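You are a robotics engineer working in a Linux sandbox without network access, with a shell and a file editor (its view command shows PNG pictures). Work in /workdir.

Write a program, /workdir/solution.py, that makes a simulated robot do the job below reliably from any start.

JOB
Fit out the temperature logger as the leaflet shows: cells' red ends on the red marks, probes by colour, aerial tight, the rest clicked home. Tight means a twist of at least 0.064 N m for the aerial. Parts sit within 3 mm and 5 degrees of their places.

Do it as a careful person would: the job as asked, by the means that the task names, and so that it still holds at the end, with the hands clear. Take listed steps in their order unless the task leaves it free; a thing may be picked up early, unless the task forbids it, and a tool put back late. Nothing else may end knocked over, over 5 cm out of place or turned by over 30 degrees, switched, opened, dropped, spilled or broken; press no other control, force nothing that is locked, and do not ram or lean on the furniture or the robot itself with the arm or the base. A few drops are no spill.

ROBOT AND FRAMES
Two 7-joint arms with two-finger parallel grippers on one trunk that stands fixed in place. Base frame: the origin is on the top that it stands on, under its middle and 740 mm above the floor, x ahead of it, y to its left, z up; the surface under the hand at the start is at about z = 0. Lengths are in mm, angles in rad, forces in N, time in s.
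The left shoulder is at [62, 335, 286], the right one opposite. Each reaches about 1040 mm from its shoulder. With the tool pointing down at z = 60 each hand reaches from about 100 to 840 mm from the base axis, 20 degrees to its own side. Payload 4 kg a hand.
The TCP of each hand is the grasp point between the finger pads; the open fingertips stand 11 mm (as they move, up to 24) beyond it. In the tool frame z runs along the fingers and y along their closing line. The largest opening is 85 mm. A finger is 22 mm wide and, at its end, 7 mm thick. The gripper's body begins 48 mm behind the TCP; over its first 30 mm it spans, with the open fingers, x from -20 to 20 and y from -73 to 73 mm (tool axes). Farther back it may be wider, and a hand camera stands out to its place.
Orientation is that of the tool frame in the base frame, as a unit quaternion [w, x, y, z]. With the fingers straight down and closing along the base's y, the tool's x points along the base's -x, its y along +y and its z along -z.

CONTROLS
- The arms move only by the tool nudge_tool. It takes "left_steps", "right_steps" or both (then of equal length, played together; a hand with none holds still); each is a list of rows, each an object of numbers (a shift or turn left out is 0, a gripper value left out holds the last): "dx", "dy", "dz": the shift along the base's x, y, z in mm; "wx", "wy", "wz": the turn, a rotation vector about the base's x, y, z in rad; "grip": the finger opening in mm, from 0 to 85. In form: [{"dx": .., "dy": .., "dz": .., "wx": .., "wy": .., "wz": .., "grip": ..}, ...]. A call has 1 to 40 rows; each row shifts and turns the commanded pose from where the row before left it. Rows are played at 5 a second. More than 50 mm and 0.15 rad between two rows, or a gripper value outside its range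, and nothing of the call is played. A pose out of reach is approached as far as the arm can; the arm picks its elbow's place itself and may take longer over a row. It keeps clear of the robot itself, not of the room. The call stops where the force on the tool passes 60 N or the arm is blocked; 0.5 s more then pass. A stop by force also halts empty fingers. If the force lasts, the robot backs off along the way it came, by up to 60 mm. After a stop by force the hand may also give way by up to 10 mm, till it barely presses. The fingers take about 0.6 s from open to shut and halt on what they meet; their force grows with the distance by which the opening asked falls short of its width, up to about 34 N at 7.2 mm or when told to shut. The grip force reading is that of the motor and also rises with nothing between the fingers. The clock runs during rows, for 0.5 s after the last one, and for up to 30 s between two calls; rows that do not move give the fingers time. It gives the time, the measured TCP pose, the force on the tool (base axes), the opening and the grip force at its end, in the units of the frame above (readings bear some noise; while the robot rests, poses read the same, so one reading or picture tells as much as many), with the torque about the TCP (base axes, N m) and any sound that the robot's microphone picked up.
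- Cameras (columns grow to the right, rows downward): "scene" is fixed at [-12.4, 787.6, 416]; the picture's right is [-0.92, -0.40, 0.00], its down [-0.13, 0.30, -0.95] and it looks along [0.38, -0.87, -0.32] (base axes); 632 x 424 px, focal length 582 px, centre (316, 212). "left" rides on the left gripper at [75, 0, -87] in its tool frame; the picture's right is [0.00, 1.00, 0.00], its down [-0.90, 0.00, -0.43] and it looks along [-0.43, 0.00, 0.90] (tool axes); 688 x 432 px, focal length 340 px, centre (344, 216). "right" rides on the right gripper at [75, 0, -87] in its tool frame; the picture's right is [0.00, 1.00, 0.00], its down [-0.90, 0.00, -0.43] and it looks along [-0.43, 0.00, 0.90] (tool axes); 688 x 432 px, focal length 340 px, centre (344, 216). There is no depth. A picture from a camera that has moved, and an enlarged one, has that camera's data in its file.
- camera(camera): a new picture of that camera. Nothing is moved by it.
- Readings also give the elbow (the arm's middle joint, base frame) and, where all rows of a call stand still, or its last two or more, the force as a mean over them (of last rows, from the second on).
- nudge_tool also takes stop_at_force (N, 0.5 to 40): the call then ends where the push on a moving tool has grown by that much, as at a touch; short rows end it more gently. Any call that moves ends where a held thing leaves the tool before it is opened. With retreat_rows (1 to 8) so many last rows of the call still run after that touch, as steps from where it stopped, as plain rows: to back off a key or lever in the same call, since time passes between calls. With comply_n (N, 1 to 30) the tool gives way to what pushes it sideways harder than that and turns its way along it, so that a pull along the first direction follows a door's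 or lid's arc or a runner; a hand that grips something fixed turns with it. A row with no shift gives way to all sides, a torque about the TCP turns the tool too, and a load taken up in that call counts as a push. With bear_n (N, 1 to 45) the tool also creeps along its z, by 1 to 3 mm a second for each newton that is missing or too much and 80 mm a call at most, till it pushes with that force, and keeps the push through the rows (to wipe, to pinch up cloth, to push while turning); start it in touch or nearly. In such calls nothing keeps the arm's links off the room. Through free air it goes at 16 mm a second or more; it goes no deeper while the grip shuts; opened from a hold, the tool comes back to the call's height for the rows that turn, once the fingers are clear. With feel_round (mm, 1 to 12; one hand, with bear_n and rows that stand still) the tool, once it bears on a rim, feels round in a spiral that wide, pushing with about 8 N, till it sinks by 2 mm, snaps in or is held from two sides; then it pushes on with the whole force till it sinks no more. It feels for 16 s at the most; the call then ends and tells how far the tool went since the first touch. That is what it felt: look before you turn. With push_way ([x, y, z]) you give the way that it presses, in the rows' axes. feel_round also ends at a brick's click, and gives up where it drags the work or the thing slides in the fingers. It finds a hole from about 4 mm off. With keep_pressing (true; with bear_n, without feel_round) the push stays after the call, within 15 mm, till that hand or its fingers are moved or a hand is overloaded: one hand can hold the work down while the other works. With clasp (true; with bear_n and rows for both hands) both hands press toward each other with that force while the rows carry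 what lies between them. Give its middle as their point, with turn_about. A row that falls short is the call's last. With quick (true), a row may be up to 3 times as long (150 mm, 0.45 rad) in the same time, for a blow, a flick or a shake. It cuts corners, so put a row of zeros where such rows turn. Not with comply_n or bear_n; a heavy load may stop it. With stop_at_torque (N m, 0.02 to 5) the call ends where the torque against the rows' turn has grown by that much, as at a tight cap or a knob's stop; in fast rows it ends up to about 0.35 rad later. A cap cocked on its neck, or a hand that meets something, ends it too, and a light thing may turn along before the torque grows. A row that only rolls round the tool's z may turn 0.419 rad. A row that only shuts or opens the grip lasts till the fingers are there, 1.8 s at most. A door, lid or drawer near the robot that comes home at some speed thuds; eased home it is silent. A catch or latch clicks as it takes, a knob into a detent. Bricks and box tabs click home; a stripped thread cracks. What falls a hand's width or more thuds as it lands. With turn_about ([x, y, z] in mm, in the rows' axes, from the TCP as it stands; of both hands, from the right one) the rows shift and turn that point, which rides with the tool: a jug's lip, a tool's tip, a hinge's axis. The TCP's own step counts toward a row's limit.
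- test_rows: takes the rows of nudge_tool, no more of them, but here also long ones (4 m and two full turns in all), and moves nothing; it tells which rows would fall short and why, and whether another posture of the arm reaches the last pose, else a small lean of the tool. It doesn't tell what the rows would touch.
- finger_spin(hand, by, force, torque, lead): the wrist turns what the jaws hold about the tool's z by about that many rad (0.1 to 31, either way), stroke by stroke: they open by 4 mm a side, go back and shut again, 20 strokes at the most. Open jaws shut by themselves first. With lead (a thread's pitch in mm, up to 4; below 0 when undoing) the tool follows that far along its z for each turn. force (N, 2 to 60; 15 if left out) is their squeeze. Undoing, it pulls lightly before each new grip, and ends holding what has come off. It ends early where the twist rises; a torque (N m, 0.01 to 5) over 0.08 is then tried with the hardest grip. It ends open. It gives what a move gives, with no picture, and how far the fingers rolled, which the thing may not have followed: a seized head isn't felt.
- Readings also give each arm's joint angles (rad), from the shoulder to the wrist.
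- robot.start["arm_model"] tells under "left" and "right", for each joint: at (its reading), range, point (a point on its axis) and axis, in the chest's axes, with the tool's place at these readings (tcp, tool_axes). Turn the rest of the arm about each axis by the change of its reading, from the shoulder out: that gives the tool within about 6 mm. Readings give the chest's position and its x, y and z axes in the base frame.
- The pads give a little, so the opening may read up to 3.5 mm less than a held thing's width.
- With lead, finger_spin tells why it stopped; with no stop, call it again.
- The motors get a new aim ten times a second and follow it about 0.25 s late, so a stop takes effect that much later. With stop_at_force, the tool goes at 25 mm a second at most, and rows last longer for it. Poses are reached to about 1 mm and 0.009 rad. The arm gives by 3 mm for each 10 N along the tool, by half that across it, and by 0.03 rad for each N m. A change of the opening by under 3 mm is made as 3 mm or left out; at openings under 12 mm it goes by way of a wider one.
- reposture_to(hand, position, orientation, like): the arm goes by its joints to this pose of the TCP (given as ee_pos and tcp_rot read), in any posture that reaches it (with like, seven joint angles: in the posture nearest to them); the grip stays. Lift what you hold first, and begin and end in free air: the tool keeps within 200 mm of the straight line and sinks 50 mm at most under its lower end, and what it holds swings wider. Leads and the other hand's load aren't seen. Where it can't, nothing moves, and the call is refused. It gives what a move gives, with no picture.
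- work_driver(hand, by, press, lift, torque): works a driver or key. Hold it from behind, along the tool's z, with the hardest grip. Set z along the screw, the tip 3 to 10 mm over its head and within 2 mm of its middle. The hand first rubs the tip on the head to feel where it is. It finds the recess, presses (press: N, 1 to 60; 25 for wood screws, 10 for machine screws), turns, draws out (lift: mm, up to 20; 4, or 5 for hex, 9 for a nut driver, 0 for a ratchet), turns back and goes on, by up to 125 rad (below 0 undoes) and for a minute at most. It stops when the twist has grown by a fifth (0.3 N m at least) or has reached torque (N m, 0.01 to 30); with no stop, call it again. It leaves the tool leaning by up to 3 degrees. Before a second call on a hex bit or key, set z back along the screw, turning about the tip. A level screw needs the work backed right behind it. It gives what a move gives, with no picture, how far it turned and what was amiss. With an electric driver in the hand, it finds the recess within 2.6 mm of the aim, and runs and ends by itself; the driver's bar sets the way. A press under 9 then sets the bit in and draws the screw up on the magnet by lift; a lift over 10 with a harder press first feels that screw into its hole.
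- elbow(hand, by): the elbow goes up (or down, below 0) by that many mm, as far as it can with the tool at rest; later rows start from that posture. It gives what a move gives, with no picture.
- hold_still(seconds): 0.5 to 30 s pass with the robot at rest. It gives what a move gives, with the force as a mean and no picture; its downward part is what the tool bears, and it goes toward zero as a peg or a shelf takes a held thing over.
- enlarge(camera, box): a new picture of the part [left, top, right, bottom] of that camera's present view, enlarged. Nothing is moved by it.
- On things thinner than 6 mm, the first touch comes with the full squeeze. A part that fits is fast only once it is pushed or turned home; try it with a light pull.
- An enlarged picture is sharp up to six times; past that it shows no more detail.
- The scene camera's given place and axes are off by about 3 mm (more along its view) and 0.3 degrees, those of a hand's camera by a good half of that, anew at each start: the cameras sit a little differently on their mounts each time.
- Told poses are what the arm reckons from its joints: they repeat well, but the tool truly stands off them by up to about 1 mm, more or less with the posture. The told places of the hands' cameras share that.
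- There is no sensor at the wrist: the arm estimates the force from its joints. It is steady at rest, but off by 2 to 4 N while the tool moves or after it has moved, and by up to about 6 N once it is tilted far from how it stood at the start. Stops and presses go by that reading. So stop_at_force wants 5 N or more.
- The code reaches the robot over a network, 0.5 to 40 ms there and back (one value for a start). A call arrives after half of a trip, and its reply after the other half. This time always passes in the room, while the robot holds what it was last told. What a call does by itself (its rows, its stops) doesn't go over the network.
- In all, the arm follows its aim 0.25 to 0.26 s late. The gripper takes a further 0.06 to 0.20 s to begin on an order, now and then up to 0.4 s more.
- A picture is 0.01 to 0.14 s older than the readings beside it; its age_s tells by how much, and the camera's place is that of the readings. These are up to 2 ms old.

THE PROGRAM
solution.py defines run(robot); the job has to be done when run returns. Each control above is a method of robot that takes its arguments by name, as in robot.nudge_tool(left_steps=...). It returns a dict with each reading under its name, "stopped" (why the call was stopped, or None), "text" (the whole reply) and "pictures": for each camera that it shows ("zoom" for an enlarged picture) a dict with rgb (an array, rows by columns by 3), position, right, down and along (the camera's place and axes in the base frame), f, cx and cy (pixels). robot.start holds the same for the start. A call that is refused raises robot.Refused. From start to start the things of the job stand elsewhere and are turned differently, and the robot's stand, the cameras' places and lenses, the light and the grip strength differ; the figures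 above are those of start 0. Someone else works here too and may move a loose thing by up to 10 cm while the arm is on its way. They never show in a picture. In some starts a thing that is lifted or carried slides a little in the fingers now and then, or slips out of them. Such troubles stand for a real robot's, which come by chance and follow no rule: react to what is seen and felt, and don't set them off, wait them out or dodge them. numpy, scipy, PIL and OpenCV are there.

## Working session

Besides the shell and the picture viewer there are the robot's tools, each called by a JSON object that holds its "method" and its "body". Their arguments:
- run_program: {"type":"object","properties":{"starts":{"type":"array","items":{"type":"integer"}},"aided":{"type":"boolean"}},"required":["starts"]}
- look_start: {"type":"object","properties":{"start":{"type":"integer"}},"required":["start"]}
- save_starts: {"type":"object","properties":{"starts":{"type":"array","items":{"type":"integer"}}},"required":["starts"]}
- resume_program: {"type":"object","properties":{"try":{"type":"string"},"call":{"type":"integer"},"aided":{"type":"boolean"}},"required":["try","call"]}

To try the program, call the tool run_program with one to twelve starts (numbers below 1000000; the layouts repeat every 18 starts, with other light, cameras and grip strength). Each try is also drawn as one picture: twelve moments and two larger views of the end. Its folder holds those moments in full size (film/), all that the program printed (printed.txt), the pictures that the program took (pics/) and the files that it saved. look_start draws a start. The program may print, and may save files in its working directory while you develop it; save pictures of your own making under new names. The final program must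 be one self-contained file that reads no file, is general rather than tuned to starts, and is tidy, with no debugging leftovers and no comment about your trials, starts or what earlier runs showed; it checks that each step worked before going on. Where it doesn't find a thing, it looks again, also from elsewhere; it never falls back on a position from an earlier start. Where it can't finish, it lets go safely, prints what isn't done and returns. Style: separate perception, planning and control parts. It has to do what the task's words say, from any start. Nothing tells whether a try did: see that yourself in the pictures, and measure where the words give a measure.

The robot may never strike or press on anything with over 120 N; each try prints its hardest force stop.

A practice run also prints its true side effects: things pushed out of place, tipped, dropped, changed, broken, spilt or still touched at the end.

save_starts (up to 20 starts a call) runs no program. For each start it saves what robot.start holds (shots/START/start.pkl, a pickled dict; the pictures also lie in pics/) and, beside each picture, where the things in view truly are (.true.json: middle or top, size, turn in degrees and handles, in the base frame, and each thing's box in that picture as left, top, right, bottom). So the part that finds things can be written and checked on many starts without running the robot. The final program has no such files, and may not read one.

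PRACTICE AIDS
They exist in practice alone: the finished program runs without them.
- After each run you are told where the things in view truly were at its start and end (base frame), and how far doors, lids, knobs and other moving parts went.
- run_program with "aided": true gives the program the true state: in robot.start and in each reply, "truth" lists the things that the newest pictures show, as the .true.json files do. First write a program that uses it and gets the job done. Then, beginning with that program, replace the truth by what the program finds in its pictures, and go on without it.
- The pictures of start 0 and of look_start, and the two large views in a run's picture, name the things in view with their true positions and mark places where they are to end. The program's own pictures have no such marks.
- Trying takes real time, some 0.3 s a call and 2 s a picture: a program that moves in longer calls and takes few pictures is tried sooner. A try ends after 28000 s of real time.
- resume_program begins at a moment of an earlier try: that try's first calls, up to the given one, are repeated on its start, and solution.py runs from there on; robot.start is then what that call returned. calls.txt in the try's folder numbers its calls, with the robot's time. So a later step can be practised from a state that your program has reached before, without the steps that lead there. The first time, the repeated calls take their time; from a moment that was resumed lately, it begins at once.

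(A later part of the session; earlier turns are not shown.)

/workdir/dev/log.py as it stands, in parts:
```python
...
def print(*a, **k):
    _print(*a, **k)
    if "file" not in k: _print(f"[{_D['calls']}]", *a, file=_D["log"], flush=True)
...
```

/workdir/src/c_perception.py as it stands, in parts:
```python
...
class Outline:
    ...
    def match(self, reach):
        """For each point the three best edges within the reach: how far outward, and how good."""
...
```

```bash
cd /workdir && grep -n -B2 -A22 "^AERIAL" src/b_models.py; grep -n -A12 "def tip_reach" src/*.py; cp solution.py /tmp/sol_dev.py; cat > solution.py <<'E'
import numpy as np
def run(robot):
    def tell(tag, r):
        p = robot.camera(camera="scene")
        t = {x["name"]: x for x in p["truth"]}
        a, c = t.get("aerial"), t.get("logger case")
        print(tag, round(r["time_s"]), r.get("stopped"), r.get("fingers rolled"), r.get("strokes"), r["right_ee_pos"], r["right_finger_gap"], r["right_joint angles"], "| aerial", a and (a["centre"], a["yaw"], a["tilt"]), "case", c and (c["centre"], c["yaw"]), r.get("heard"))
    tell("start", robot.start)
    for k in range(3):
        r = robot.finger_spin(hand="right", by=31, force=30, torque=0.07, lead=1.0)
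        tell("mast .07", r)
        if r["stopped"]: break
    print(r["text"])
    for tq in (0.07, 0.08, 0.08, 0.09, 0.1, 0.12):
        r = robot.finger_spin(hand="right", by=3, force=30, torque=tq, lead=1.0)
        tell(f"mast {tq}", r)
E
```

```text
310-STICK = Kind([block(ORANGE, (19, 12, 34), (0, 0, 17), 0.9), block(PLAIN, (12, 4.5, 11), (0, 0, -5.5))],
311-             [[ORANGE]], 0.33, (Y, X, -Z, Z), 2, Handling(((X, 19), (Y, 12), (Z, 45)), (Y, X), 12, 8, 20, 0.9, ((0, 0, 34), 0)))
312:AERIAL = Kind([turned(DARK, [(8.5, 0), (8.5, 19), (5.7, 29.5)]),
313-               turned(DARK, [(5.7, 29.5), (4.4, 83), (3.2, 84.6), (1.2, 85)])],
314-              [[DARK]], 0.55, (-Z, X), 24, Handling(((Y, 10.5),), (-Z, X), 8, 6, 8, 0.05, ((0, 0, 15), 28), ((Y, 17),)))
315-PROBES = {colour: probe_kind(colour) for colour in SOCKETS}
316-PROBE_BOARD = Kind([block(BEIGE, (169.5, 169.5, 10), (0, 0, 5)), slab(PLAIN, (144, 22, 16), (0, 58, 18), 3),
317-                    slab(PLAIN, (48, 28, 10), (-40, -35, 15), 3), patch(DARK, 26, 8, -40, -35, 20),
318-                    slab(PLAIN, (24, 16, 14), (50, -48, 17), 3), patch(DARK, 13.5, 6.5, 50, -48, 24)],
319-                   [[BEIGE]], 0.3, level=0)
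320-BATTERY_BOARD = Kind([block(BEIGE, (159.5, 169.5, 10), (0, 0, 5))], [[BEIGE]], 0.3, spins=2, level=0)
321-LEAFLET = Kind([Solid(PRINT, [(x, y + back, z) for x in (-210, 210) for back in (0, 0.5)
322-                              for y, z in ((-95.6, 0), (53.9, 266))])], [], 0.3, level=0)
323-SHADES = {
324-    CASE: [Solid(DARK, [(x * (105 + spread), y * (75 + spread) - 2, z) for x, y in ends
325-                        for spread, z in ((0, -3), (0, -CASE_HEIGHT), (8, -CASE_HEIGHT))])
326-           for ends in itertools.pairwise([(1, 1), (1, -1), (-1, -1), (-1, 1), (1, 1)])],
327-    LEAFLET: [Solid(DARK, [(x, y, z) for x in (-215, 215) for y, z in ((-95, 0), (54, 266), (140, 0))])]}
328-
329-
330-@dataclass(eq=False)
331-class Thing:
332-    """One thing on the table; its pose is None while it isn't known, and doubtful if it wants a look.
333-
334-    Its strictness scales the proof that a sighting of it needs; it is eased when searches fail.
src/b_models.py:149:def tip_reach(gap):
src/b_models.py-150-    """How far the fingertips stand beyond the TCP."""
src/b_models.py-151-    return math.sqrt(57.1 ** 2 - (gap / 2 - 5.6) ** 2) - 32.9
src/b_models.py-152-
src/b_models.py-153-
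src/b_models.py-154-def link(half_width, radius, start, end):
src/b_models.py-155-    """A bar of the finger linkage between two (y, z) points."""
src/b_models.py-156-    ring = [(radius * math.cos(a), radius * math.sin(a)) for a in np.arange(8) * math.tau / 8]
src/b_models.py-157-    return Solid(DARK, [(x, y + dy, z + dz) for x in (-half_width, half_width)
src/b_models.py-158-                        for y, z in (start, end) for dy, dz in ring])
src/b_models.py-159-
src/b_models.py-160-
src/b_models.py-161-HAND_BODY = Shape([
```

{"method": "resume_program", "body": {"try": "029_start114", "call": 383, "aided": true}}

```text
start 114: the program ran to its end; ended at 790 s after 17 calls; force stops 0; side effects: none; picture: runs/030_start114/film.png
truly, at the start (base frame, mm): logger case middle [366.0, 88.0, 29.0], turned -72.0 degrees; lithium cell middle [323.0, 399.0, 23.0], turned -2.0 degrees; lithium cell middle [281.0, 319.0, 23.0], turned -65.0 degrees; battery cover middle [456.0, 417.0, 21.0], turned 124.0 degrees; display module middle [355.0, -109.0, 22.0], turned -114.0 degrees; memory stick middle [259.0, -106.0, 6.0], turned 159.0 degrees; aerial middle [349.0, -208.0, 53.0], turned -98.0 degrees; red probe middle [413.0, -147.0, 55.0], turned -98.0 degrees; yellow probe middle [402.0, -223.0, 55.0], turned -98.0 degrees; green probe middle [418.0, -110.0, 55.0], turned -98.0 degrees; purple probe middle [407.0, -185.0, 55.0], turned -98.0 degrees; logger leaflet middle [586.0, 80.0, 133.0], turned -90.0 degrees; probe board middle [353.0, -158.0, 13.0], turned -98.0 degrees; battery board middle [357.0, 362.0, 7.0], turned -92.0 degrees
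truly, at the end (base frame, mm): logger case middle [366.0, 88.0, 29.0], turned -72.0 degrees; battery cover middle [319.0, 73.0, 52.0], turned 107.0 degrees; display module middle [347.0, 139.0, 40.0], turned -72.0 degrees; memory stick middle [372.0, 58.0, 48.0], turned -72.0 degrees; aerial middle [431.0, 20.0, 82.0], turned -108.0 degrees; red probe middle [413.0, -147.0, 55.0], turned -98.0 degrees; yellow probe middle [402.0, -223.0, 55.0], turned -98.0 degrees; green probe middle [418.0, -110.0, 55.0], turned -98.0 degrees; purple probe middle [407.0, -185.0, 55.0], turned -98.0 degrees; logger leaflet middle [586.0, 80.0, 133.0], turned -90.0 degrees; probe board middle [353.0, -158.0, 13.0], turned -98.0 degrees; battery board middle [356.0, 362.0, 7.0], turned -92.0 degrees
 ([366.0, 88.0, 29.0], -72.0) None
mast .07 705 the twist at the wrist rose to the torque asked for 3.84 4 [430.9, 20.0, 98.0] 18.0 [0.703, 0.693, -0.082, 1.581, 0.07, 0.862, -0.342] | aerial ([431.0, 20.0, 82.0], -95.0, 0) case ([366.0, 88.0, 29.0], -72.0) None
time_s: 705.2
left_ee_pos: [319.6, 519.9, 380.0]
left_tcp_rot: [-0.001, 0.707, 0.708, -0.001]
left_contact_force: [0.7, 0.2, -0.7]
left_mean force: [0.84, 0.38, -0.66]
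left_wrist_torque: [0.05, 0.06, 0.1]
left_finger_gap: 84.8
left_gripper_force: 0.0
left_joint angles: [-0.222, 0.009, 0.421, 1.618, -0.003, 1.518, -0.929]
left_elbow: [65.0, 337.1, 706.8]
right_ee_pos: [430.9, 20.0, 98.0]
right_tcp_rot: [-0.002, 0.973, 0.233, 0.003]
right_contact_force: [0.1, 1.5, -1.5]
right_mean force: [0.09, 1.58, -1.47]
right_wrist_torque: [0.0, 0.03, 0.11]
right_finger_gap: 18.0
right_gripper_force: 0.0
right_joint angles: [0.703, 0.693, -0.082, 1.581, 0.07, 0.862, -0.342]
right_elbow: [267.8, -161.3, 609.8]
chest position: [-0.1, 0.1, 286.0]
chest axes: [[1.0, 0.0, 0.0], [0.0, 1.0, 0.0], [0.0, 0.0, 1.0]]
fingers rolled: 3.84
strokes: 4
stopped: the twist at the wrist rose to the torque asked for
mast 0.07 717 the twist at the wrist rose to the torque asked for 0.035 2 [430.8, 20.1, 98.0] 17.2 [0.728, 0.691, -0.044, 1.583, 0.037, 0.862, -0.463] | aerial ([431.0, 20.0, 82.0], -100.0, 0) case ([366.0, 88.0, 29.0], -72.0) None
mast 0.08 729 the twist at the wrist rose to the torque asked for 0.035 2 [430.8, 20.1, 97.9] 18.0 [0.754, 0.689, 0.002, 1.583, -0.002, 0.862, -0.597] | aerial ([431.0, 20.0, 82.0], -108.0, 0) case ([366.0, 88.0, 29.0], -72.0) None
mast 0.08 740 the twist at the wrist rose to the torque asked for 0.017 2 [430.7, 20.1, 97.8] 18.0 [0.761, 0.689, 0.009, 1.583, -0.007, 0.862, -0.621] | aerial ([431.0, 20.0, 82.0], -108.0, 0) case ([366.0, 88.0, 29.0], -72.0) None
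mast 0.09 751 the twist at the wrist rose to the torque asked for 0.035 2 [430.7, 20.1, 97.7] 18.0 [0.766, 0.691, 0.019, 1.581, -0.016, 0.864, -0.653] | aerial ([431.0, 20.0, 82.0], -106.0, 0) case ([366.0, 88.0, 29.0], -72.0) None
mast 0.1 762 the twist at the wrist rose to the torque asked for 0.052 2 [430.7, 20.2, 97.5] 18.0 [0.777, 0.691, 0.035, 1.581, -0.028, 0.866, -0.7] | aerial ([431.0, 20.0, 82.0], -108.0, 0) case ([366.0, 88.0, 29.0], -72.0) None
mast 0.12 790 None 3.002 4 [430.7, 20.5, 97.9] 18.0 [0.937, 0.698, 0.291, 1.592, -0.236, 0.88, -1.491] | aerial ([431.0, 20.0, 82.0], -108.0, 0) case ([366.0, 88.0, 29.0], -72.0) None
```

```bash
cd /workdir && cp /tmp/sol_dev.py solution.py; sed -n 330,619p src/c_perception.py
```

```text
    return axes @ np.diag(np.concatenate([shifts, turns]) ** -2.0) @ axes.T


LOOSE = leeway((10, 10, 10), (0.3, 0.3, 0.3))
LEVEL = leeway((10, 10, 0.3), (0.001, 0.001, 0.1))
RESTING = leeway((10, 10, 0.1), (0.01, 0.01, 0.3))
UPRIGHT = leeway((10, 10, 10), (0.001, 0.001, 0.1))
MOUNTING = leeway((1.5, 1.5, 2), (0.003, 0.003, 0.003))


def consensus(rows, offsets, quality, stiffness, reach):
    """The change of pose that brings most outline points onto edges, by a random search."""
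    random, step = np.random.default_rng(0), np.zeros(6)
    spread = np.linalg.inv(stiffness)
    every = np.s_[::1 + len(rows) // 250]
    for width in np.geomspace(reach / 4, reach / 10, 5):
        steps = random.multivariate_normal(step, spread, 200)
        misses = (steps @ rows[every].T)[..., None] - offsets[every]
        best = steps[np.argsort(-(quality[every] / (1 + (misses / width) ** 2)).max(2).sum(1))[:12]]
        step, spread = best.mean(0), 0.8 * np.cov(best.T) + 0.2 * spread
    return step


def refine(kind, guess, views, others, stiffness, reaches=(4, 2, 1), camera=None):
    """Fits a pose to the edges in the views. With a camera, its error of mounting is fitted too.

    Each view may also shift a little, since the arm knows its own place only so well.
    """
    pose, size = guess, 12 + 3 * len(views)
    for reach in reaches:
        pivot = carry(pose, kind.centre)
        columns = []
        for number, view in enumerate(views):
            outline = Outline(kind, pose, view, others)
            points, outward, axes = outline.points, outline.outward, view.pose[:3, :3]
            rows = np.zeros((len(points), size))
            rows[:, :3], rows[:, 3:6] = outward, np.cross(points - pivot, outward)
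            if view.camera is camera:
                rows[:, 6:9], rows[:, 9:12] = -outward @ axes, np.cross(outward, points - view.pose[:3, 3]) @ axes
            rows[:, 12 + 3 * number:15 + 3 * number] = outward
            columns.append((rows, *outline.match(reach), 0.2 + 0.4 / view.scale(points)[:, None]))
        rows, offsets, quality, noises = map(np.concatenate, zip(*columns))
        prior, drift, step = np.eye(size) / 0.3 ** 2, np.zeros(size), np.zeros(size)
        prior[:6, :6], prior[6:12, 6:12] = stiffness, MOUNTING
        drift[:6] = *(pivot - carry(guess, kind.centre)), *rotvec(pose @ inverse(guess))
        if camera:
            drift[6:12] = *camera.error[:3, 3], *rotvec(camera.error)
        elif reach > 2.5:
            near = leeway([reach / 2] * 3, [0.7 * reach / kind.radius] * 3)
            step[:6] = consensus(rows[:, :6], offsets, quality, stiffness + near, reach)
        for width in np.geomspace(reach if camera else min(reach, 1.2), reach / 8, 5):
            misses = ((rows @ step)[:, None] - offsets) / np.maximum(width, noises)
            trust = (quality / noises / (1 + misses ** 2)) ** 2
            step = np.linalg.solve(rows.T * trust.sum(1) @ rows + prior,
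                                   rows.T @ (trust * offsets).sum(1) - prior @ drift)
        pose = changed(pose[None], step[None, :6], kind.centre)[0]
        if camera:
            camera.error = camera.error @ frame(rot(step[9:12]), step[6:9])
    return pose


def fit(kind, guess, views, others, stiffness, reaches=(4, 2, 1)):
    return judge(kind, refine(kind, guess, views, others, stiffness, reaches), views, others)


def at_rest(kind, sighting, views, others):
    """The sighting of a part that lies level, if that fits the views about as well."""
    slant = kind.slant(sighting.pose)
    if kind.level is not None or slant > 0.25:
        return sighting
    rival = fit(kind, kind.levelled(sighting.pose), views, others, UPRIGHT, (2, 1))
    return rival if slant < 0.03 or rival.support > 0.93 * sighting.support else sighting


def lookalikes(kind, pose):
    """Poses that are easily taken for this one: turned about the main body, or shifted."""
    changes = [(0, 0, 0, *pose[:3, axis] * k * math.pi / 2)
               for axis in ((0, 1, 2) if kind.level is None else (2,)) for k in (1, 2, 3)]
    if kind is LEAFLET:
        changes = [(*pose[:3, 0] * slide, 0, 0, 0) for slide in (-140, -70, 70, 140)]
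    elif kind.level is None:
        changes += [(0, 0, dz, 0, 0, 0) for dz in (-4, 4, 8)]
        changes.append((0, 0, 0, *rotvec(rot_between(pose[:3, :3] @ kind.underside(pose), -Z))))
    return changed(np.array([pose] * len(changes)), np.array(changes), kind.solids[0].centre)


def plausibility(kind, pose, others):
    """One for a thing at rest, less for one that leans, and zero for one inside another of its kind."""
    core = carry(pose, kind.centre + 0.7 * (kind.cloud - kind.centre))
    overlap = sum(kind.holds(carry(inverse(other.pose), core)).mean() for other in others if other.kind is kind)
    return ramp(overlap, 0.3, 0.05) * (1 - 0.15 * ramp(kind.slant(pose), 0.1, 0.25))


def sinking(kind, pose, others):
    """How deep a part, without its plug, would be sunk into the table, a board or the case."""
    points = carry(pose, np.concatenate([solid.corners for solid in kind.solids if solid.colour != PLAIN]))
    floors = np.zeros(len(points))
    for other in others:
        if other.kind in (CASE, PROBE_BOARD, BATTERY_BOARD):
            top = other.kind.solids[0]
            inset = np.ptp(top.corners, axis=0) / 2 - np.abs(carry(inverse(other.pose), points) - top.centre)
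            floors[inset[:, :2].min(1) > 4] = carry(other.pose, top.corners)[:, 2].max()
    return (floors - points[:, 2]).max()


def fit_part(kind, guess, views, others, reaches):
    """Fits a loose part; one that comes out sunk into a top, as along its shadow, is tried on that top."""
    sighting = fit(kind, guess, views, others, LOOSE, reaches)
    depth = sinking(kind, sighting.pose, others)
    if depth < 2.5:
        return sighting
    sighting.support *= max(0.4, 1.05 - 0.05 * depth)
    up = np.mean([view.pose[:3, 3] for view in views], axis=0) - sighting.pose[:3, 3]
    raised = fit(kind, shifted(sighting.pose, up * depth / up[2]), views, others, RESTING, reaches)
    return max(sighting, raised, key=lambda option: option.support)


def locate(kind, views, others, low, high, hints=()):
    """The sighting of a kind of thing that the views bear out best, or None."""
    def fitted(pose):
        if kind.level is None:
            return fit_part(kind, pose, views, others, reaches)
        return fit(kind, pose, views, others, LEVEL, reaches)

    def worth(sighting):
        colour_score = max(search.score(sighting.pose[None])[0], 0)
        return max(sighting.merit, 0) * colour_score ** 0.25 * plausibility(kind, sighting.pose, others)

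    search = Search(kind, views, others)
    reaches = (50, 15, 3, 1) if kind is LEAFLET else (max(7, kind.radius / 7), 3, 1)
    groups = [search.guesses(key, place) for key in kind.keys for place in search.peaks(key, low, high)]
    if not groups and not len(hints):
        return None
    poses = [*search.best(sum(groups, list(hints)), 4), *(search.best(group, 1)[0] for group in groups)]
    poses = [*search.distinct(np.array(poses), 10), *(hints if len(hints) == 1 else ())]
    best = max(map(fitted, poses), key=worth)
    for _ in range(3):
        poses = lookalikes(kind, best.pose)
        scores = search.score(poses) / max(search.score(best.pose[None])[0], 1)
        rivals = [poses[i] for i in np.argsort(-scores)[:13 if kind.level is None else 3] if scores[i] > 0.5]
        rival = max(map(fitted, rivals), key=worth, default=best)
        if worth(rival) < 1.01 * worth(best) + 1e-9:
            break
        best = rival
    return at_rest(kind, best, views, others)


@functools.cache
def assembly(parts):
    """The case with some parts in their seats, as one kind of thing."""
    added = [Solid(solid.colour, carry(part.seat, solid.corners)) for part in parts for solid in part.kind.solids]
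    return Kind(CASE.solids + added, CASE.keys, CASE.proof, level=CASE.level)


class Scene:
    """What is known about the things on the table."""

    LOW, HIGH = np.array([40.0, -620, 5]), np.array([660.0, 680, 85])

    def __init__(self):
        self.stand = Thing("stand", STAND, np.eye(4))
        self.case, self.leaflet = Thing("case", CASE), Thing("leaflet", LEAFLET)
        self.boards = [Thing("probe board", PROBE_BOARD), Thing("battery board", BATTERY_BOARD)]
        self.parts = job_parts()
        self.phantoms = []

    def known(self, *without):
        things = [self.stand, self.case, self.leaflet, *self.boards, *self.parts]
        return [thing for thing in things if thing.pose is not None and thing not in without]

    def obstacles(self, *without):
        """The things that are known, and the wall, which stands a little way behind the leaflet."""
        return self.known(*without) + [Thing("wall", WALL, flat(self.leaflet.pose[0, 3] + 115, 0, 0))]

    def loose(self):
        """The parts that are not yet in the case, and the boards; the easiest to see come first."""
        things = [part for part in self.parts if not part.fast] + self.boards
        return sorted(things, key=lambda thing: DARK in thing.kind.keys[0])

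    def seat(self, part):
        return self.case.pose @ part.seat

    def misfit(self, part):
        """How far a part is from its seat: sideways, upward, and turned."""
        seat = part.kind.nearest_twin(self.seat(part), part.pose)
        offset = part.middle - carry(seat, part.kind.centre)
        return math.hypot(*offset[:2]), offset[2], turn_between(seat, part.pose)

    def is_home(self, part):
        sideways, upward, turn = self.misfit(part)
        return part.fast and sideways < 3 and upward < 2.5 and turn < 0.08

    def place(self, thing, pose):
        """Notes a thing's pose; what is fast in the case goes with the case."""
        thing.pose = thing.kind.unrolled(pose)
        for part in self.parts if thing is self.case else ():
            if part.fast:
                part.pose = self.seat(part)

    def lose(self, thing):
        """Forgets a thing's pose, and keeps where it was."""
        if thing.pose is not None:
            thing.last_place, thing.pose = thing.middle, None
        thing.doubtful, thing.fast, thing.fitted = True, False, False

    def accept(self, thing, sighting, proof):
        found = sighting is not None and sighting.support > proof * thing.strictness * thing.kind.proof
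        if found:
            self.place(thing, sighting.pose)
            thing.doubtful &= sighting.support < 1.2 * thing.kind.proof
        return found

    def find(self, thing, views, centre=None, spread=None, proof=1.0):
        """Searches the views for a thing, everywhere or round a place, and tells whether it is there."""
        low, high = self.LOW, self.HIGH
        if centre is not None:
            low, high = np.append(centre[:2] - spread, low[2]), np.append(centre[:2] + spread, high[2])
        kind, riders, hints = thing.kind, (), [] if thing.pose is None else [thing.pose]
        if thing is self.case:
            riders = tuple(part for part in self.parts if part.fast)
            kind = assembly(riders)
        elif thing is self.leaflet:
            hints = [flat(x, y, 0, math.radians(yaw)) for x in range(400, 760, 25)
                     for y in range(-400, 401, 50) for yaw in range(-130, -49, 8)]
        phantoms = [phantom for phantom in self.phantoms if phantom.kind is kind]
        sighting = locate(kind, views, self.known(thing, *riders) + phantoms, low, high, hints)
        note("find", thing, sighting and sighting.pose, sighting and sighting.support, bool(sighting and sighting.support > proof * kind.proof), views)  # DEV
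        return self.accept(thing, sighting, proof)

    def track(self, thing, views, stiffness=None, proof=1.0):
        """Follows a thing that has moved a few millimetres at the most, and tells whether it is there."""
        kind, others = thing.kind, self.known(thing)
        if stiffness is None:
            sighting = fit(kind, thing.pose, views, others, LOOSE if kind.level is None else LEVEL)
            sighting = at_rest(kind, sighting, views, others)
        else:
            sighting = fit(kind, thing.pose, views, others, stiffness)
        note("track", thing, sighting.pose, sighting.support, sighting.support > proof * kind.proof, views)  # DEV
        return self.accept(thing, sighting, proof)

    def regauge(self, held, views):
        """Measures a part in the fingers, and tells whether it is to be seen there.

        One camera can hardly tell its distance or its turn about the pads, so these are taken to
        be as they were, unless the picture is much better explained by a slip.
        """
        kind, tool, others = held.kind, views[0].tool, self.known()
        sight = unit(held.middle - views[0].pose[:3, 3])
        axes = np.transpose([np.cross(tool[:3, 1], sight), tool[:3, 1], sight])
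        firm, *sunk = (fit(kind, shifted(held.pose, -Z * drop), views, others,
                           leeway((1, 1, 0.05), (0.002,) * 3, axes), (2.5, 1)) for drop in (0, 3, 6, 9, 12))
        slid = max(sunk, key=lambda sighting: sighting.support)
        best = slid if slid.support > 1.15 * firm.support + 0.03 else firm
        swung = fit(kind, best.pose, views, others, leeway((6, 1, 3), (0.002, 0.1, 0.002), axes), (8, 3, 1))
        best = swung if swung.support > 1.35 * best.support + 0.04 else best
        note("in hand", held, tool, firm, slid if best is firm else best, best is not firm, views)  # DEV
        if best.support > 0.6 * kind.proof:
            held.pose = best.pose
        return best.support > 0.6 * kind.proof

    def showing(self, thing, views):
        """The views that show most of a thing, if it is where it is thought to be."""
        points = carry(thing.pose, thing.kind.cloud[::1 + len(thing.kind.cloud) // 60])
        shown = []
        for view in views:
            eye = view.pose[:3, 3]
            free = first_met(view.hand + self.known(thing), eye, points)[0] > np.linalg.norm(points - eye, axis=1) - 3
            if (free & view.contains(view.project(points), 3)).mean() > 0.7:
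                shown.append(view)
        return shown

    def review(self, views, *without):
        """Checks the loose things that the views show, and forgets those that are no longer there."""
        for thing in self.loose():
            if thing.pose is not None and thing not in without:
                shown = self.showing(thing, views)
                if len(shown) > 1 and not (self.track(thing, shown) or self.find(thing, shown, thing.middle, 60)):
                    self.lose(thing)

    def calibrate(self, camera, views):
        """Learns a camera's error of mounting from views of the case, and tells whether that worked."""
        others = self.known(self.case)
        pose = refine(CASE, self.case.pose, views, others, LEVEL, (5, 3, 2, 1, 1), camera)
        support = judge(CASE, pose, views, others).support
        note("calibrate", self.case, pose, support, camera.error[:3, 3], views)  # DEV
        if support > CASE.proof:
            self.place(self.case, pose)
        else:
            camera.error = np.eye(4)
        return support > CASE.proof
```

```bash
cd /workdir && awk -F'[][ ]' '$2>=505 && $2<=550' runs/029_start117/log.txt | cut -c1-260; awk '$1>=516 && $1<=536' runs/029_start117/trace.txt | sed -E 's/J \[[^]]*\]//' | cut -c1-200; grep -h "track case" runs/02[3-9]*/log.txt | awk '{for(i=1;i<=NF;i++) if($i ~ /^tilt/) print $(i+1), $(i+2), $(i+3)}' | sort | uniq -c | head -60
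```

```text
[509 873s] find aerial [ 360.1 -319.    53.9] tilt0 0.71 True <3v> ERR[-0.9  0.   0.9] #76
[509 873s] track purple probe [ 413.4 -286.7   56.6] tilt0 0.49 True <3v> ERR[-0.6  0.3  1.6] #77
[509 873s] track yellow probe [ 414.2 -324.7   56.4] tilt0 0.55 True <3v> ERR[-0.8  0.3  1.4] #78
[509 873s] track red probe [ 412.5 -248.7   56.7] tilt0 0.50 True <3v> ERR[-0.5  0.3  1.7] #79
[509 873s] track probe board [ 354.8 -268.7   12.8] tilt0 0.47 True <3v> ERR[-1.2  0.4] #80
[509 873s] misfit aerial 346.70 -28.28 0.00 False 
[509 873s] move aerial right w10.5 cost 0.95 (0.00,0.00) lean 0,0 gaps 22.5,22.5 to [206.   -8.4  39.7] 
[513 884s] track aerial [ 360.2 -318.6   53.9] tilt0 0.80 True <1v> ERR[-0.8  0.4  0.9] #81
[519 896s] pick at aerial [ 0.9 -0.  -0.5]r[ 0.  -0.1  0.2] [-0.2, 1.7, -0.7] 
[520 897s] gripped 11.10 10.50 
[528 908s] in hand aerial firm [0.6 0.1 0.5] ry0.0 0.14 ERR[ 0.7  0.3 24.4] slid [ 5.6 -0.6 23.2] ry-7.2 0.64 ERR[0.3 5.3 1.6] SLID #82
[528 908s] track case [299.1   4.6  28.2] tilt0 0.71 True <2v> ERR[-0.5 -2.3] #83
[528 908s] aim [-10.3   0.9 -22.9]r[0.  7.1 0. ] 
[529 910s] touch [0.1 9.2 5.1] [0.7, -0.1, 1.1] 
[530 918s] reply nudge_tool None stopped in row 3 (right hand): it sank and bears again, or is held from two sides; the commanded pose is now the measured one {'the right tool went since the first touch': [0.2, -0.3, -0.1]} 
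[530 918s] bore [206.6  -9.8 123.5]r[-129.1 -122.9   -2.1] [-0.9, -0.3, -0.1] 
[531 919s] felt [0.3 9.  4.9] [-0.5, -0.1, -0.5] 0 
[534 988s] spin None 16.58 4.18 23.50 
[536 1013s] reply finger_spin None the twist at the wrist rose to the torque asked for {'fingers rolled': 2.094, 'strokes': 3} 
[536 1013s] spin the twist at the wrist rose to the torque asked for 2.09 2.38 23.20 
[546 1021s] track case [298.8   4.7  28. ] tilt0 0.69 True <3v> ERR[-0.8 -2.2] #84
[546 1021s] track aerial [205.9  -9.1  82.7] tilt0 0.76 True <3v> ERR[-0.1 -0.1  0.7] #85
[546 1021s] misfit aerial 0.23 0.70 0.00 True 
516 887.5 nudge_tool right 3 [-0.1 -0.8  0.6]   -> [360.0, -319.0, 134.2] F [0.5, 0.1, -0.9] T [-0.07, 0.23, -0.16] gap 22.4   
517 888.6 nudge_tool right 3 [0.2 0.4 0.4]   -> [360.1, -318.9, 135.0] F [-0.7, 0.0, -0.7] T [-0.11, 0.13, -0.23] gap 22.4   
518 894.8 nudge_tool right 28 [  0.1   0.3 -65.5]  {'stop_at_force': 7.0} -> [360.2, -319.0, 69.6] F [-0.2, 1.4, -1.1] T [-0.08, 0.19, 0.04] gap 22.4   
519 895.7 nudge_tool right 2 [-0.   0.4 -2.1]  {'stop_at_force': 7.0} -> [360.3, -317.7, 68.0] F [-0.2, 1.7, -0.7] T [-0.12, 0.08, -0.01] gap 22.4   
520 897.2 nudge_tool right 3 [0 0 0] [0.0]  -> [360.4, -318.1, 68.0] F [0.1, 1.2, -0.6] T [-0.05, 0.16, 0.0] gap 11.1   
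521 899.0 nudge_tool right 6 [ 0.  0. 22.]   -> [360.4, -318.3, 90.0] F [1.3, 1.6, -0.5] T [-0.31, 0.25, -0.1] gap 10.0   
522 899.0 test_rows right 14 [-154.4  309.9   29.8]  
523 900.4 nudge_tool right 4 [ 0.   0.  44.3]   -> [359.7, -317.8, 134.5] F [-0.4, 0.7, -1.7] T [-0.14, 0.19, -0.12] gap 10.0   
524 906.1 nudge_tool right 26 [-153.7  309.4   -0.2]   -> [207.1, -9.1, 133.6] F [0.9, 0.2, -1.5] T [-0.06, 0.27, -0.12] gap 10.0   
525 907.2 nudge_tool right 3 [ -1.1   0.7 -13.8]   -> [206.6, -8.9, 123.9] F [1.8, -3.2, 11.4] T [-0.16, 0.57, -0.06] gap 10.0   
526 908.4 nudge_tool right 3 [-0.6  0.5 -4.1]   -> [206.6, -8.8, 123.9] F [1.3, -5.8, 20.6] T [-0.19, 0.5, -0.09] gap 10.0   
527 908.4 camera right    
528 908.4 enlarge right    {'box': [170, 126, 515, 343]}
529 910.0 nudge_tool right 6 [ -0.3 -10.   -5.3]  {'stop_at_force': 5} -> [206.4, -9.6, 123.7] F [0.7, -0.1, 1.1] T [0.1, 0.28, -0.17] gap 10.0   stopped in row 3 (right hand): the force on the tool c
530 918.0 nudge_tool right 3 [0 0 0]  {'bear_n': 8, 'push_way': [0, 0, -1], 'feel_round': 3} -> [206.6, -9.8, 123.5] F [-0.9, -0.3, -0.1] T [0.1, 0.21, -0.18] gap 10.0   stopped in row 3 (right hand):
531 919.2 nudge_tool right 3 [0. 0. 0.]   -> [206.6, -9.8, 123.5] F [-0.5, -0.1, -0.5] T [0.09, 0.1, -0.18] gap 10.0   
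532 920.5 nudge_tool right 3 [0 0 0] [28.0]  -> [206.6, -9.8, 123.5] F [-0.2, -0.5, -0.7] T [0.09, 0.11, -0.17] gap 27.5   
533 924.6 nudge_tool right 18 [  0.    0.  -42.2]  {'stop_at_force': 5} -> [207.0, -9.9, 81.4] F [0.1, -1.3, -1.6] T [0.06, 0.15, -0.09] gap 27.5   
534 987.6 finger_spin right    {'by': 31, 'force': 20, 'torque': 0.12, 'lead': 1.0} -> [206.0, -10.4, 82.5] F [-0.1, 0.4, -1.0] T [-0.05, 0.15, -0.01] gap 23.5   
535 988.7 nudge_tool right 3 [ 0.   0.  -4.2]  {'stop_at_force': 5} -> [205.3, -10.1, 79.0] F [-0.1, 1.0, -0.7] T [-0.1, 0.15, 0.01] gap 23.5   
536 1013.0 finger_spin right    {'by': 31, 'force': 20, 'torque': 0.12, 'lead': 1.0} -> [206.0, -10.1, 80.7] F [-0.1, 0.0, -1.3] T [0.04, 0.15, -0.03] gap 23.2   the twist at the wrist rose to the tor
      2 0.05 False <3v>
      1 0.08 False <3v>
      1 0.12 False <2v>
      1 0.12 False <3v>
      1 0.14 False <3v>
      1 0.18 False <3v>
      1 0.19 False <2v>
      1 0.28 True <3v>
      1 0.35 True <2v>
      1 0.36 True <3v>
      1 0.37 True <3v>
      1 0.38 True <3v>
      1 0.39 True <2v>
      1 0.40 True <2v>
      4 0.42 True <2v>
      5 0.43 True <2v>
      4 0.44 True <2v>
      2 0.45 True <2v>
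      5 0.46 True <2v>
      3 0.47 True <2v>
      1 0.47 True <3v>
      1 0.48 True <2v>
      6 0.49 True <2v>
      3 0.50 True <2v>
      4 0.51 True <2v>
     10 0.52 True <2v>
      2 0.52 True <3v>
      4 0.53 True <2v>
      1 0.53 True <3v>
      3 0.54 True <2v>
      4 0.54 True <3v>
      5 0.55 True <2v>
      2 0.55 True <3v>
      6 0.56 True <2v>
      5 0.56 True <3v>
      2 0.57 True <2v>
      9 0.57 True <3v>
      3 0.58 True <2v>
     11 0.58 True <3v>
     12 0.59 True <2v>
     11 0.59 True <3v>
      8 0.60 True <2v>
     13 0.60 True <3v>
      9 0.61 True <2v>
     16 0.61 True <3v>
      6 0.62 True <2v>
     12 0.62 True <3v>
     11 0.63 True <2v>
     32 0.63 True <3v>
      8 0.64 True <2v>
     29 0.64 True <3v>
     12 0.65 True <2v>
     16 0.65 True <3v>
     10 0.66 True <2v>
      9 0.66 True <3v>
      8 0.67 True <2v>
     14 0.67 True <3v>
     11 0.68 True <2v>
     14 0.68 True <3v>
     10 0.69 True <2v>
```

```bash
cd /workdir && cat > dev/gp.py <<'E'
import glob,re,collections
res=collections.defaultdict(list)
for d in sorted(glob.glob('runs/02[1-9]_start*')):
    try: L=open(d+'/log.txt').read().splitlines(); T={int(l.split()[0]):l for l in open(d+'/trace.txt')}
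    except Exception: continue
    name=None
    for l in L:
        m=re.match(r'\[(\d+)[^\]]*\] (.*)',l)
        if not m: continue
        n,t=int(m.group(1)),m.group(2)
        if t.startswith('move'): name=t.split()[1] if t.split()[2] in('left','right') else t.split()[2] if len(t.split())>2 else None
        if t.startswith('gripped'):
            g0=float(t.split()[1]); gs=[]; pre=None
            for k in range(n+1,n+40):
                if k not in T: break
                if re.search(r'\] \[\d+\.\d\] ',T[k]): break
                if pre is None and 'stop_at_force' in T[k]: pre=len(gs)
                g=re.search(r'gap (\S+)',T[k])
                if g: gs.append(float(g[1]))
            if gs: res[name].append((round(g0-min(gs[:pre] or [g0]),1),round(g0-min(gs),1),d[5:],n))
for k,v in res.items():
    print(k,len(v),'carry',collections.Counter(x[0] for x in v).most_common(),'\n   all',sorted(collections.Counter(x[1] for x in v).items()))
    print('   ',[x for x in v if x[0]>0.4])
E
python dev/gp.py
```

```text
Traceback (most recent call last):
  File "/workdir/dev/gp.py", line 19, in <module>
    if g: gs.append(float(g[1]))
                    ~~~~~^^^^^^
ValueError: could not convert string to float: 'None'
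```

```bash
cd /workdir && sed -i "s/g=re.search(r'gap (\\\\S+)',T\[k\])/g=re.search(r'gap ([0-9.]+)',T[k])/" dev/gp.py && python dev/gp.py
```

```text
cell 84 carry [(0.0, 72), (25.9, 3), (26.0, 3), (25.5, 2), (25.6, 2), (0.4, 2)] 
   all [(0.0, 71), (0.3, 1), (0.4, 2), (25.5, 2), (25.6, 2), (25.9, 3), (26.0, 3)]
    [(25.5, 25.5, '023_start90', 119), (25.9, 25.9, '023_start91', 141), (25.9, 25.9, '023_start92', 158), (25.5, 25.5, '023_start93', 129), (25.9, 25.9, '023_start94', 161), (25.6, 25.6, '023_start95', 98), (26.0, 26.0, '024_start98', 99), (26.0, 26.0, '024_start99', 150), (25.6, 25.6, '024_start99', 214), (26.0, 26.0, '026_start112', 141)]
cover 61 carry [(0.0, 45), (41.6, 9), (41.5, 4), (41.4, 1), (42.5, 1), (41.7, 1)] 
   all [(0.0, 44), (0.5, 1), (41.4, 1), (41.5, 4), (41.6, 9), (41.7, 1), (42.5, 1)]
    [(41.6, 41.6, '023_start91', 220), (41.6, 41.6, '023_start92', 290), (41.4, 41.4, '023_start94', 278), (41.5, 41.5, '023_start95', 250), (41.6, 41.6, '024_start100', 201), (41.5, 41.5, '024_start101', 194), (42.5, 42.5, '024_start96', 185), (41.6, 41.6, '024_start97', 206), (41.6, 41.6, '024_start98', 223), (41.6, 41.6, '024_start99', 357), (41.5, 41.5, '026_start107', 195), (41.5, 41.5, '026_start108', 200), (41.6, 41.6, '026_start109', 185), (41.7, 41.7, '026_start110', 207), (41.6, 41.6, '026_start111', 214), (41.6, 41.6, '026_start112', 217)]
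display 62 carry [(0.0, 54), (54.0, 7), (54.1, 1)] 
   all [(0.0, 54), (54.0, 7), (54.1, 1)]
    [(54.0, 54.0, '023_start93', 309), (54.1, 54.1, '024_start96', 369), (54.0, 54.0, '024_start97', 323), (54.0, 54.0, '026_start110', 459), (54.0, 54.0, '026_start110', 531), (54.0, 54.0, '026_start111', 304), (54.0, 54.0, '029_start117', 287), (54.0, 54.0, '029_start117', 320)]
stick 69 carry [(0.0, 57), (0.4, 3), (45.2, 2), (19.2, 1), (18.8, 1), (18.7, 1), (45.1, 1), (18.9, 1), (0.3, 1), (0.5, 1)] 
   all [(0.0, 53), (0.3, 2), (0.4, 5), (0.5, 1), (1.2, 1), (18.7, 1), (18.8, 1), (18.9, 1), (19.2, 1), (45.1, 1), (45.2, 2)]
    [(45.2, 45.2, '023_start90', 335), (19.2, 19.2, '024_start101', 351), (18.8, 18.8, '024_start97', 587), (18.7, 18.7, '024_start98', 441), (45.1, 45.1, '026_start107', 361), (45.2, 45.2, '026_start108', 342), (18.9, 18.9, '026_start109', 364), (0.5, 0.5, '029_start113', 317)]
aerial 47 carry [(0.0, 28), (0.4, 2), (4.0, 1), (6.5, 1), (14.4, 1), (4.4, 1), (15.1, 1), (0.3, 1), (15.3, 1), (1.6, 1), (15.6, 1), (14.8, 1), (0.2, 1), (17.3, 1), (17.6, 1), (1.7, 1), (1.4, 1), (0.6, 1), (1.1, 1)] 
   all [(0.0, 13), (0.2, 2), (0.3, 2), (0.4, 7), (0.5, 2), (0.6, 1), (0.7, 1), (0.8, 3), (1.0, 1), (1.1, 1), (2.0, 1), (2.2, 1), (3.3, 1), (4.0, 1), (4.1, 1), (4.4, 1), (6.5, 1), (14.4, 1), (14.8, 1), (15.1, 1), (15.3, 1), (15.6, 1), (17.3, 1), (17.6, 1)]
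    [(4.0, 4.0, '021_start87', 426), (6.5, 6.5, '023_start90', 544), (14.4, 14.4, '023_start93', 473), (4.4, 4.4, '023_start94', 512), (15.1, 15.1, '023_start95', 495), (15.3, 15.3, '024_start96', 577), (1.6, 2.0, '024_start97', 695), (15.6, 15.6, '024_start98', 580), (14.8, 14.8, '024_start99', 673), (17.3, 17.3, '026_start108', 469), (17.6, 17.6, '026_start109', 498), (1.7, 3.3, '026_start111', 483), (1.4, 4.1, '026_start111', 528), (0.6, 2.2, '026_start111', 566), (1.1, 1.1, '029_start117', 520)]
probe 137 carry [(0.0, 112), (0.4, 6), (16.1, 4), (16.0, 4), (0.5, 3), (15.6, 3), (15.9, 2), (15.5, 1), (4.8, 1), (15.7, 1)] 
   all [(0.0, 111), (0.2, 1), (0.4, 6), (0.5, 3), (4.8, 1), (15.5, 1), (15.6, 3), (15.7, 1), (15.9, 2), (16.0, 4), (16.1, 4)]
    [(15.9, 15.9, '023_start94', 580), (16.1, 16.1, '023_start95', 658), (16.1, 16.1, '024_start101', 517), (15.5, 15.5, '024_start101', 653), (16.0, 16.0, '024_start97', 743), (16.0, 16.0, '024_start97', 911), (16.0, 16.0, '024_start99', 955), (0.5, 0.5, '025_start106', 384), (0.5, 0.5, '025_start106', 473), (16.1, 16.1, '026_start107', 523), (4.8, 4.8, '026_start107', 578), (16.1, 16.1, '026_start107', 711), (0.5, 0.5, '026_start107', 740), (15.6, 15.6, '026_start107', 819), (15.6, 15.6, '026_start107', 858), (15.6, 15.6, '026_start108', 724), (16.0, 16.0, '026_start109', 729), (15.9, 15.9, '026_start111', 677), (15.7, 15.7, '026_start111', 811)]
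```

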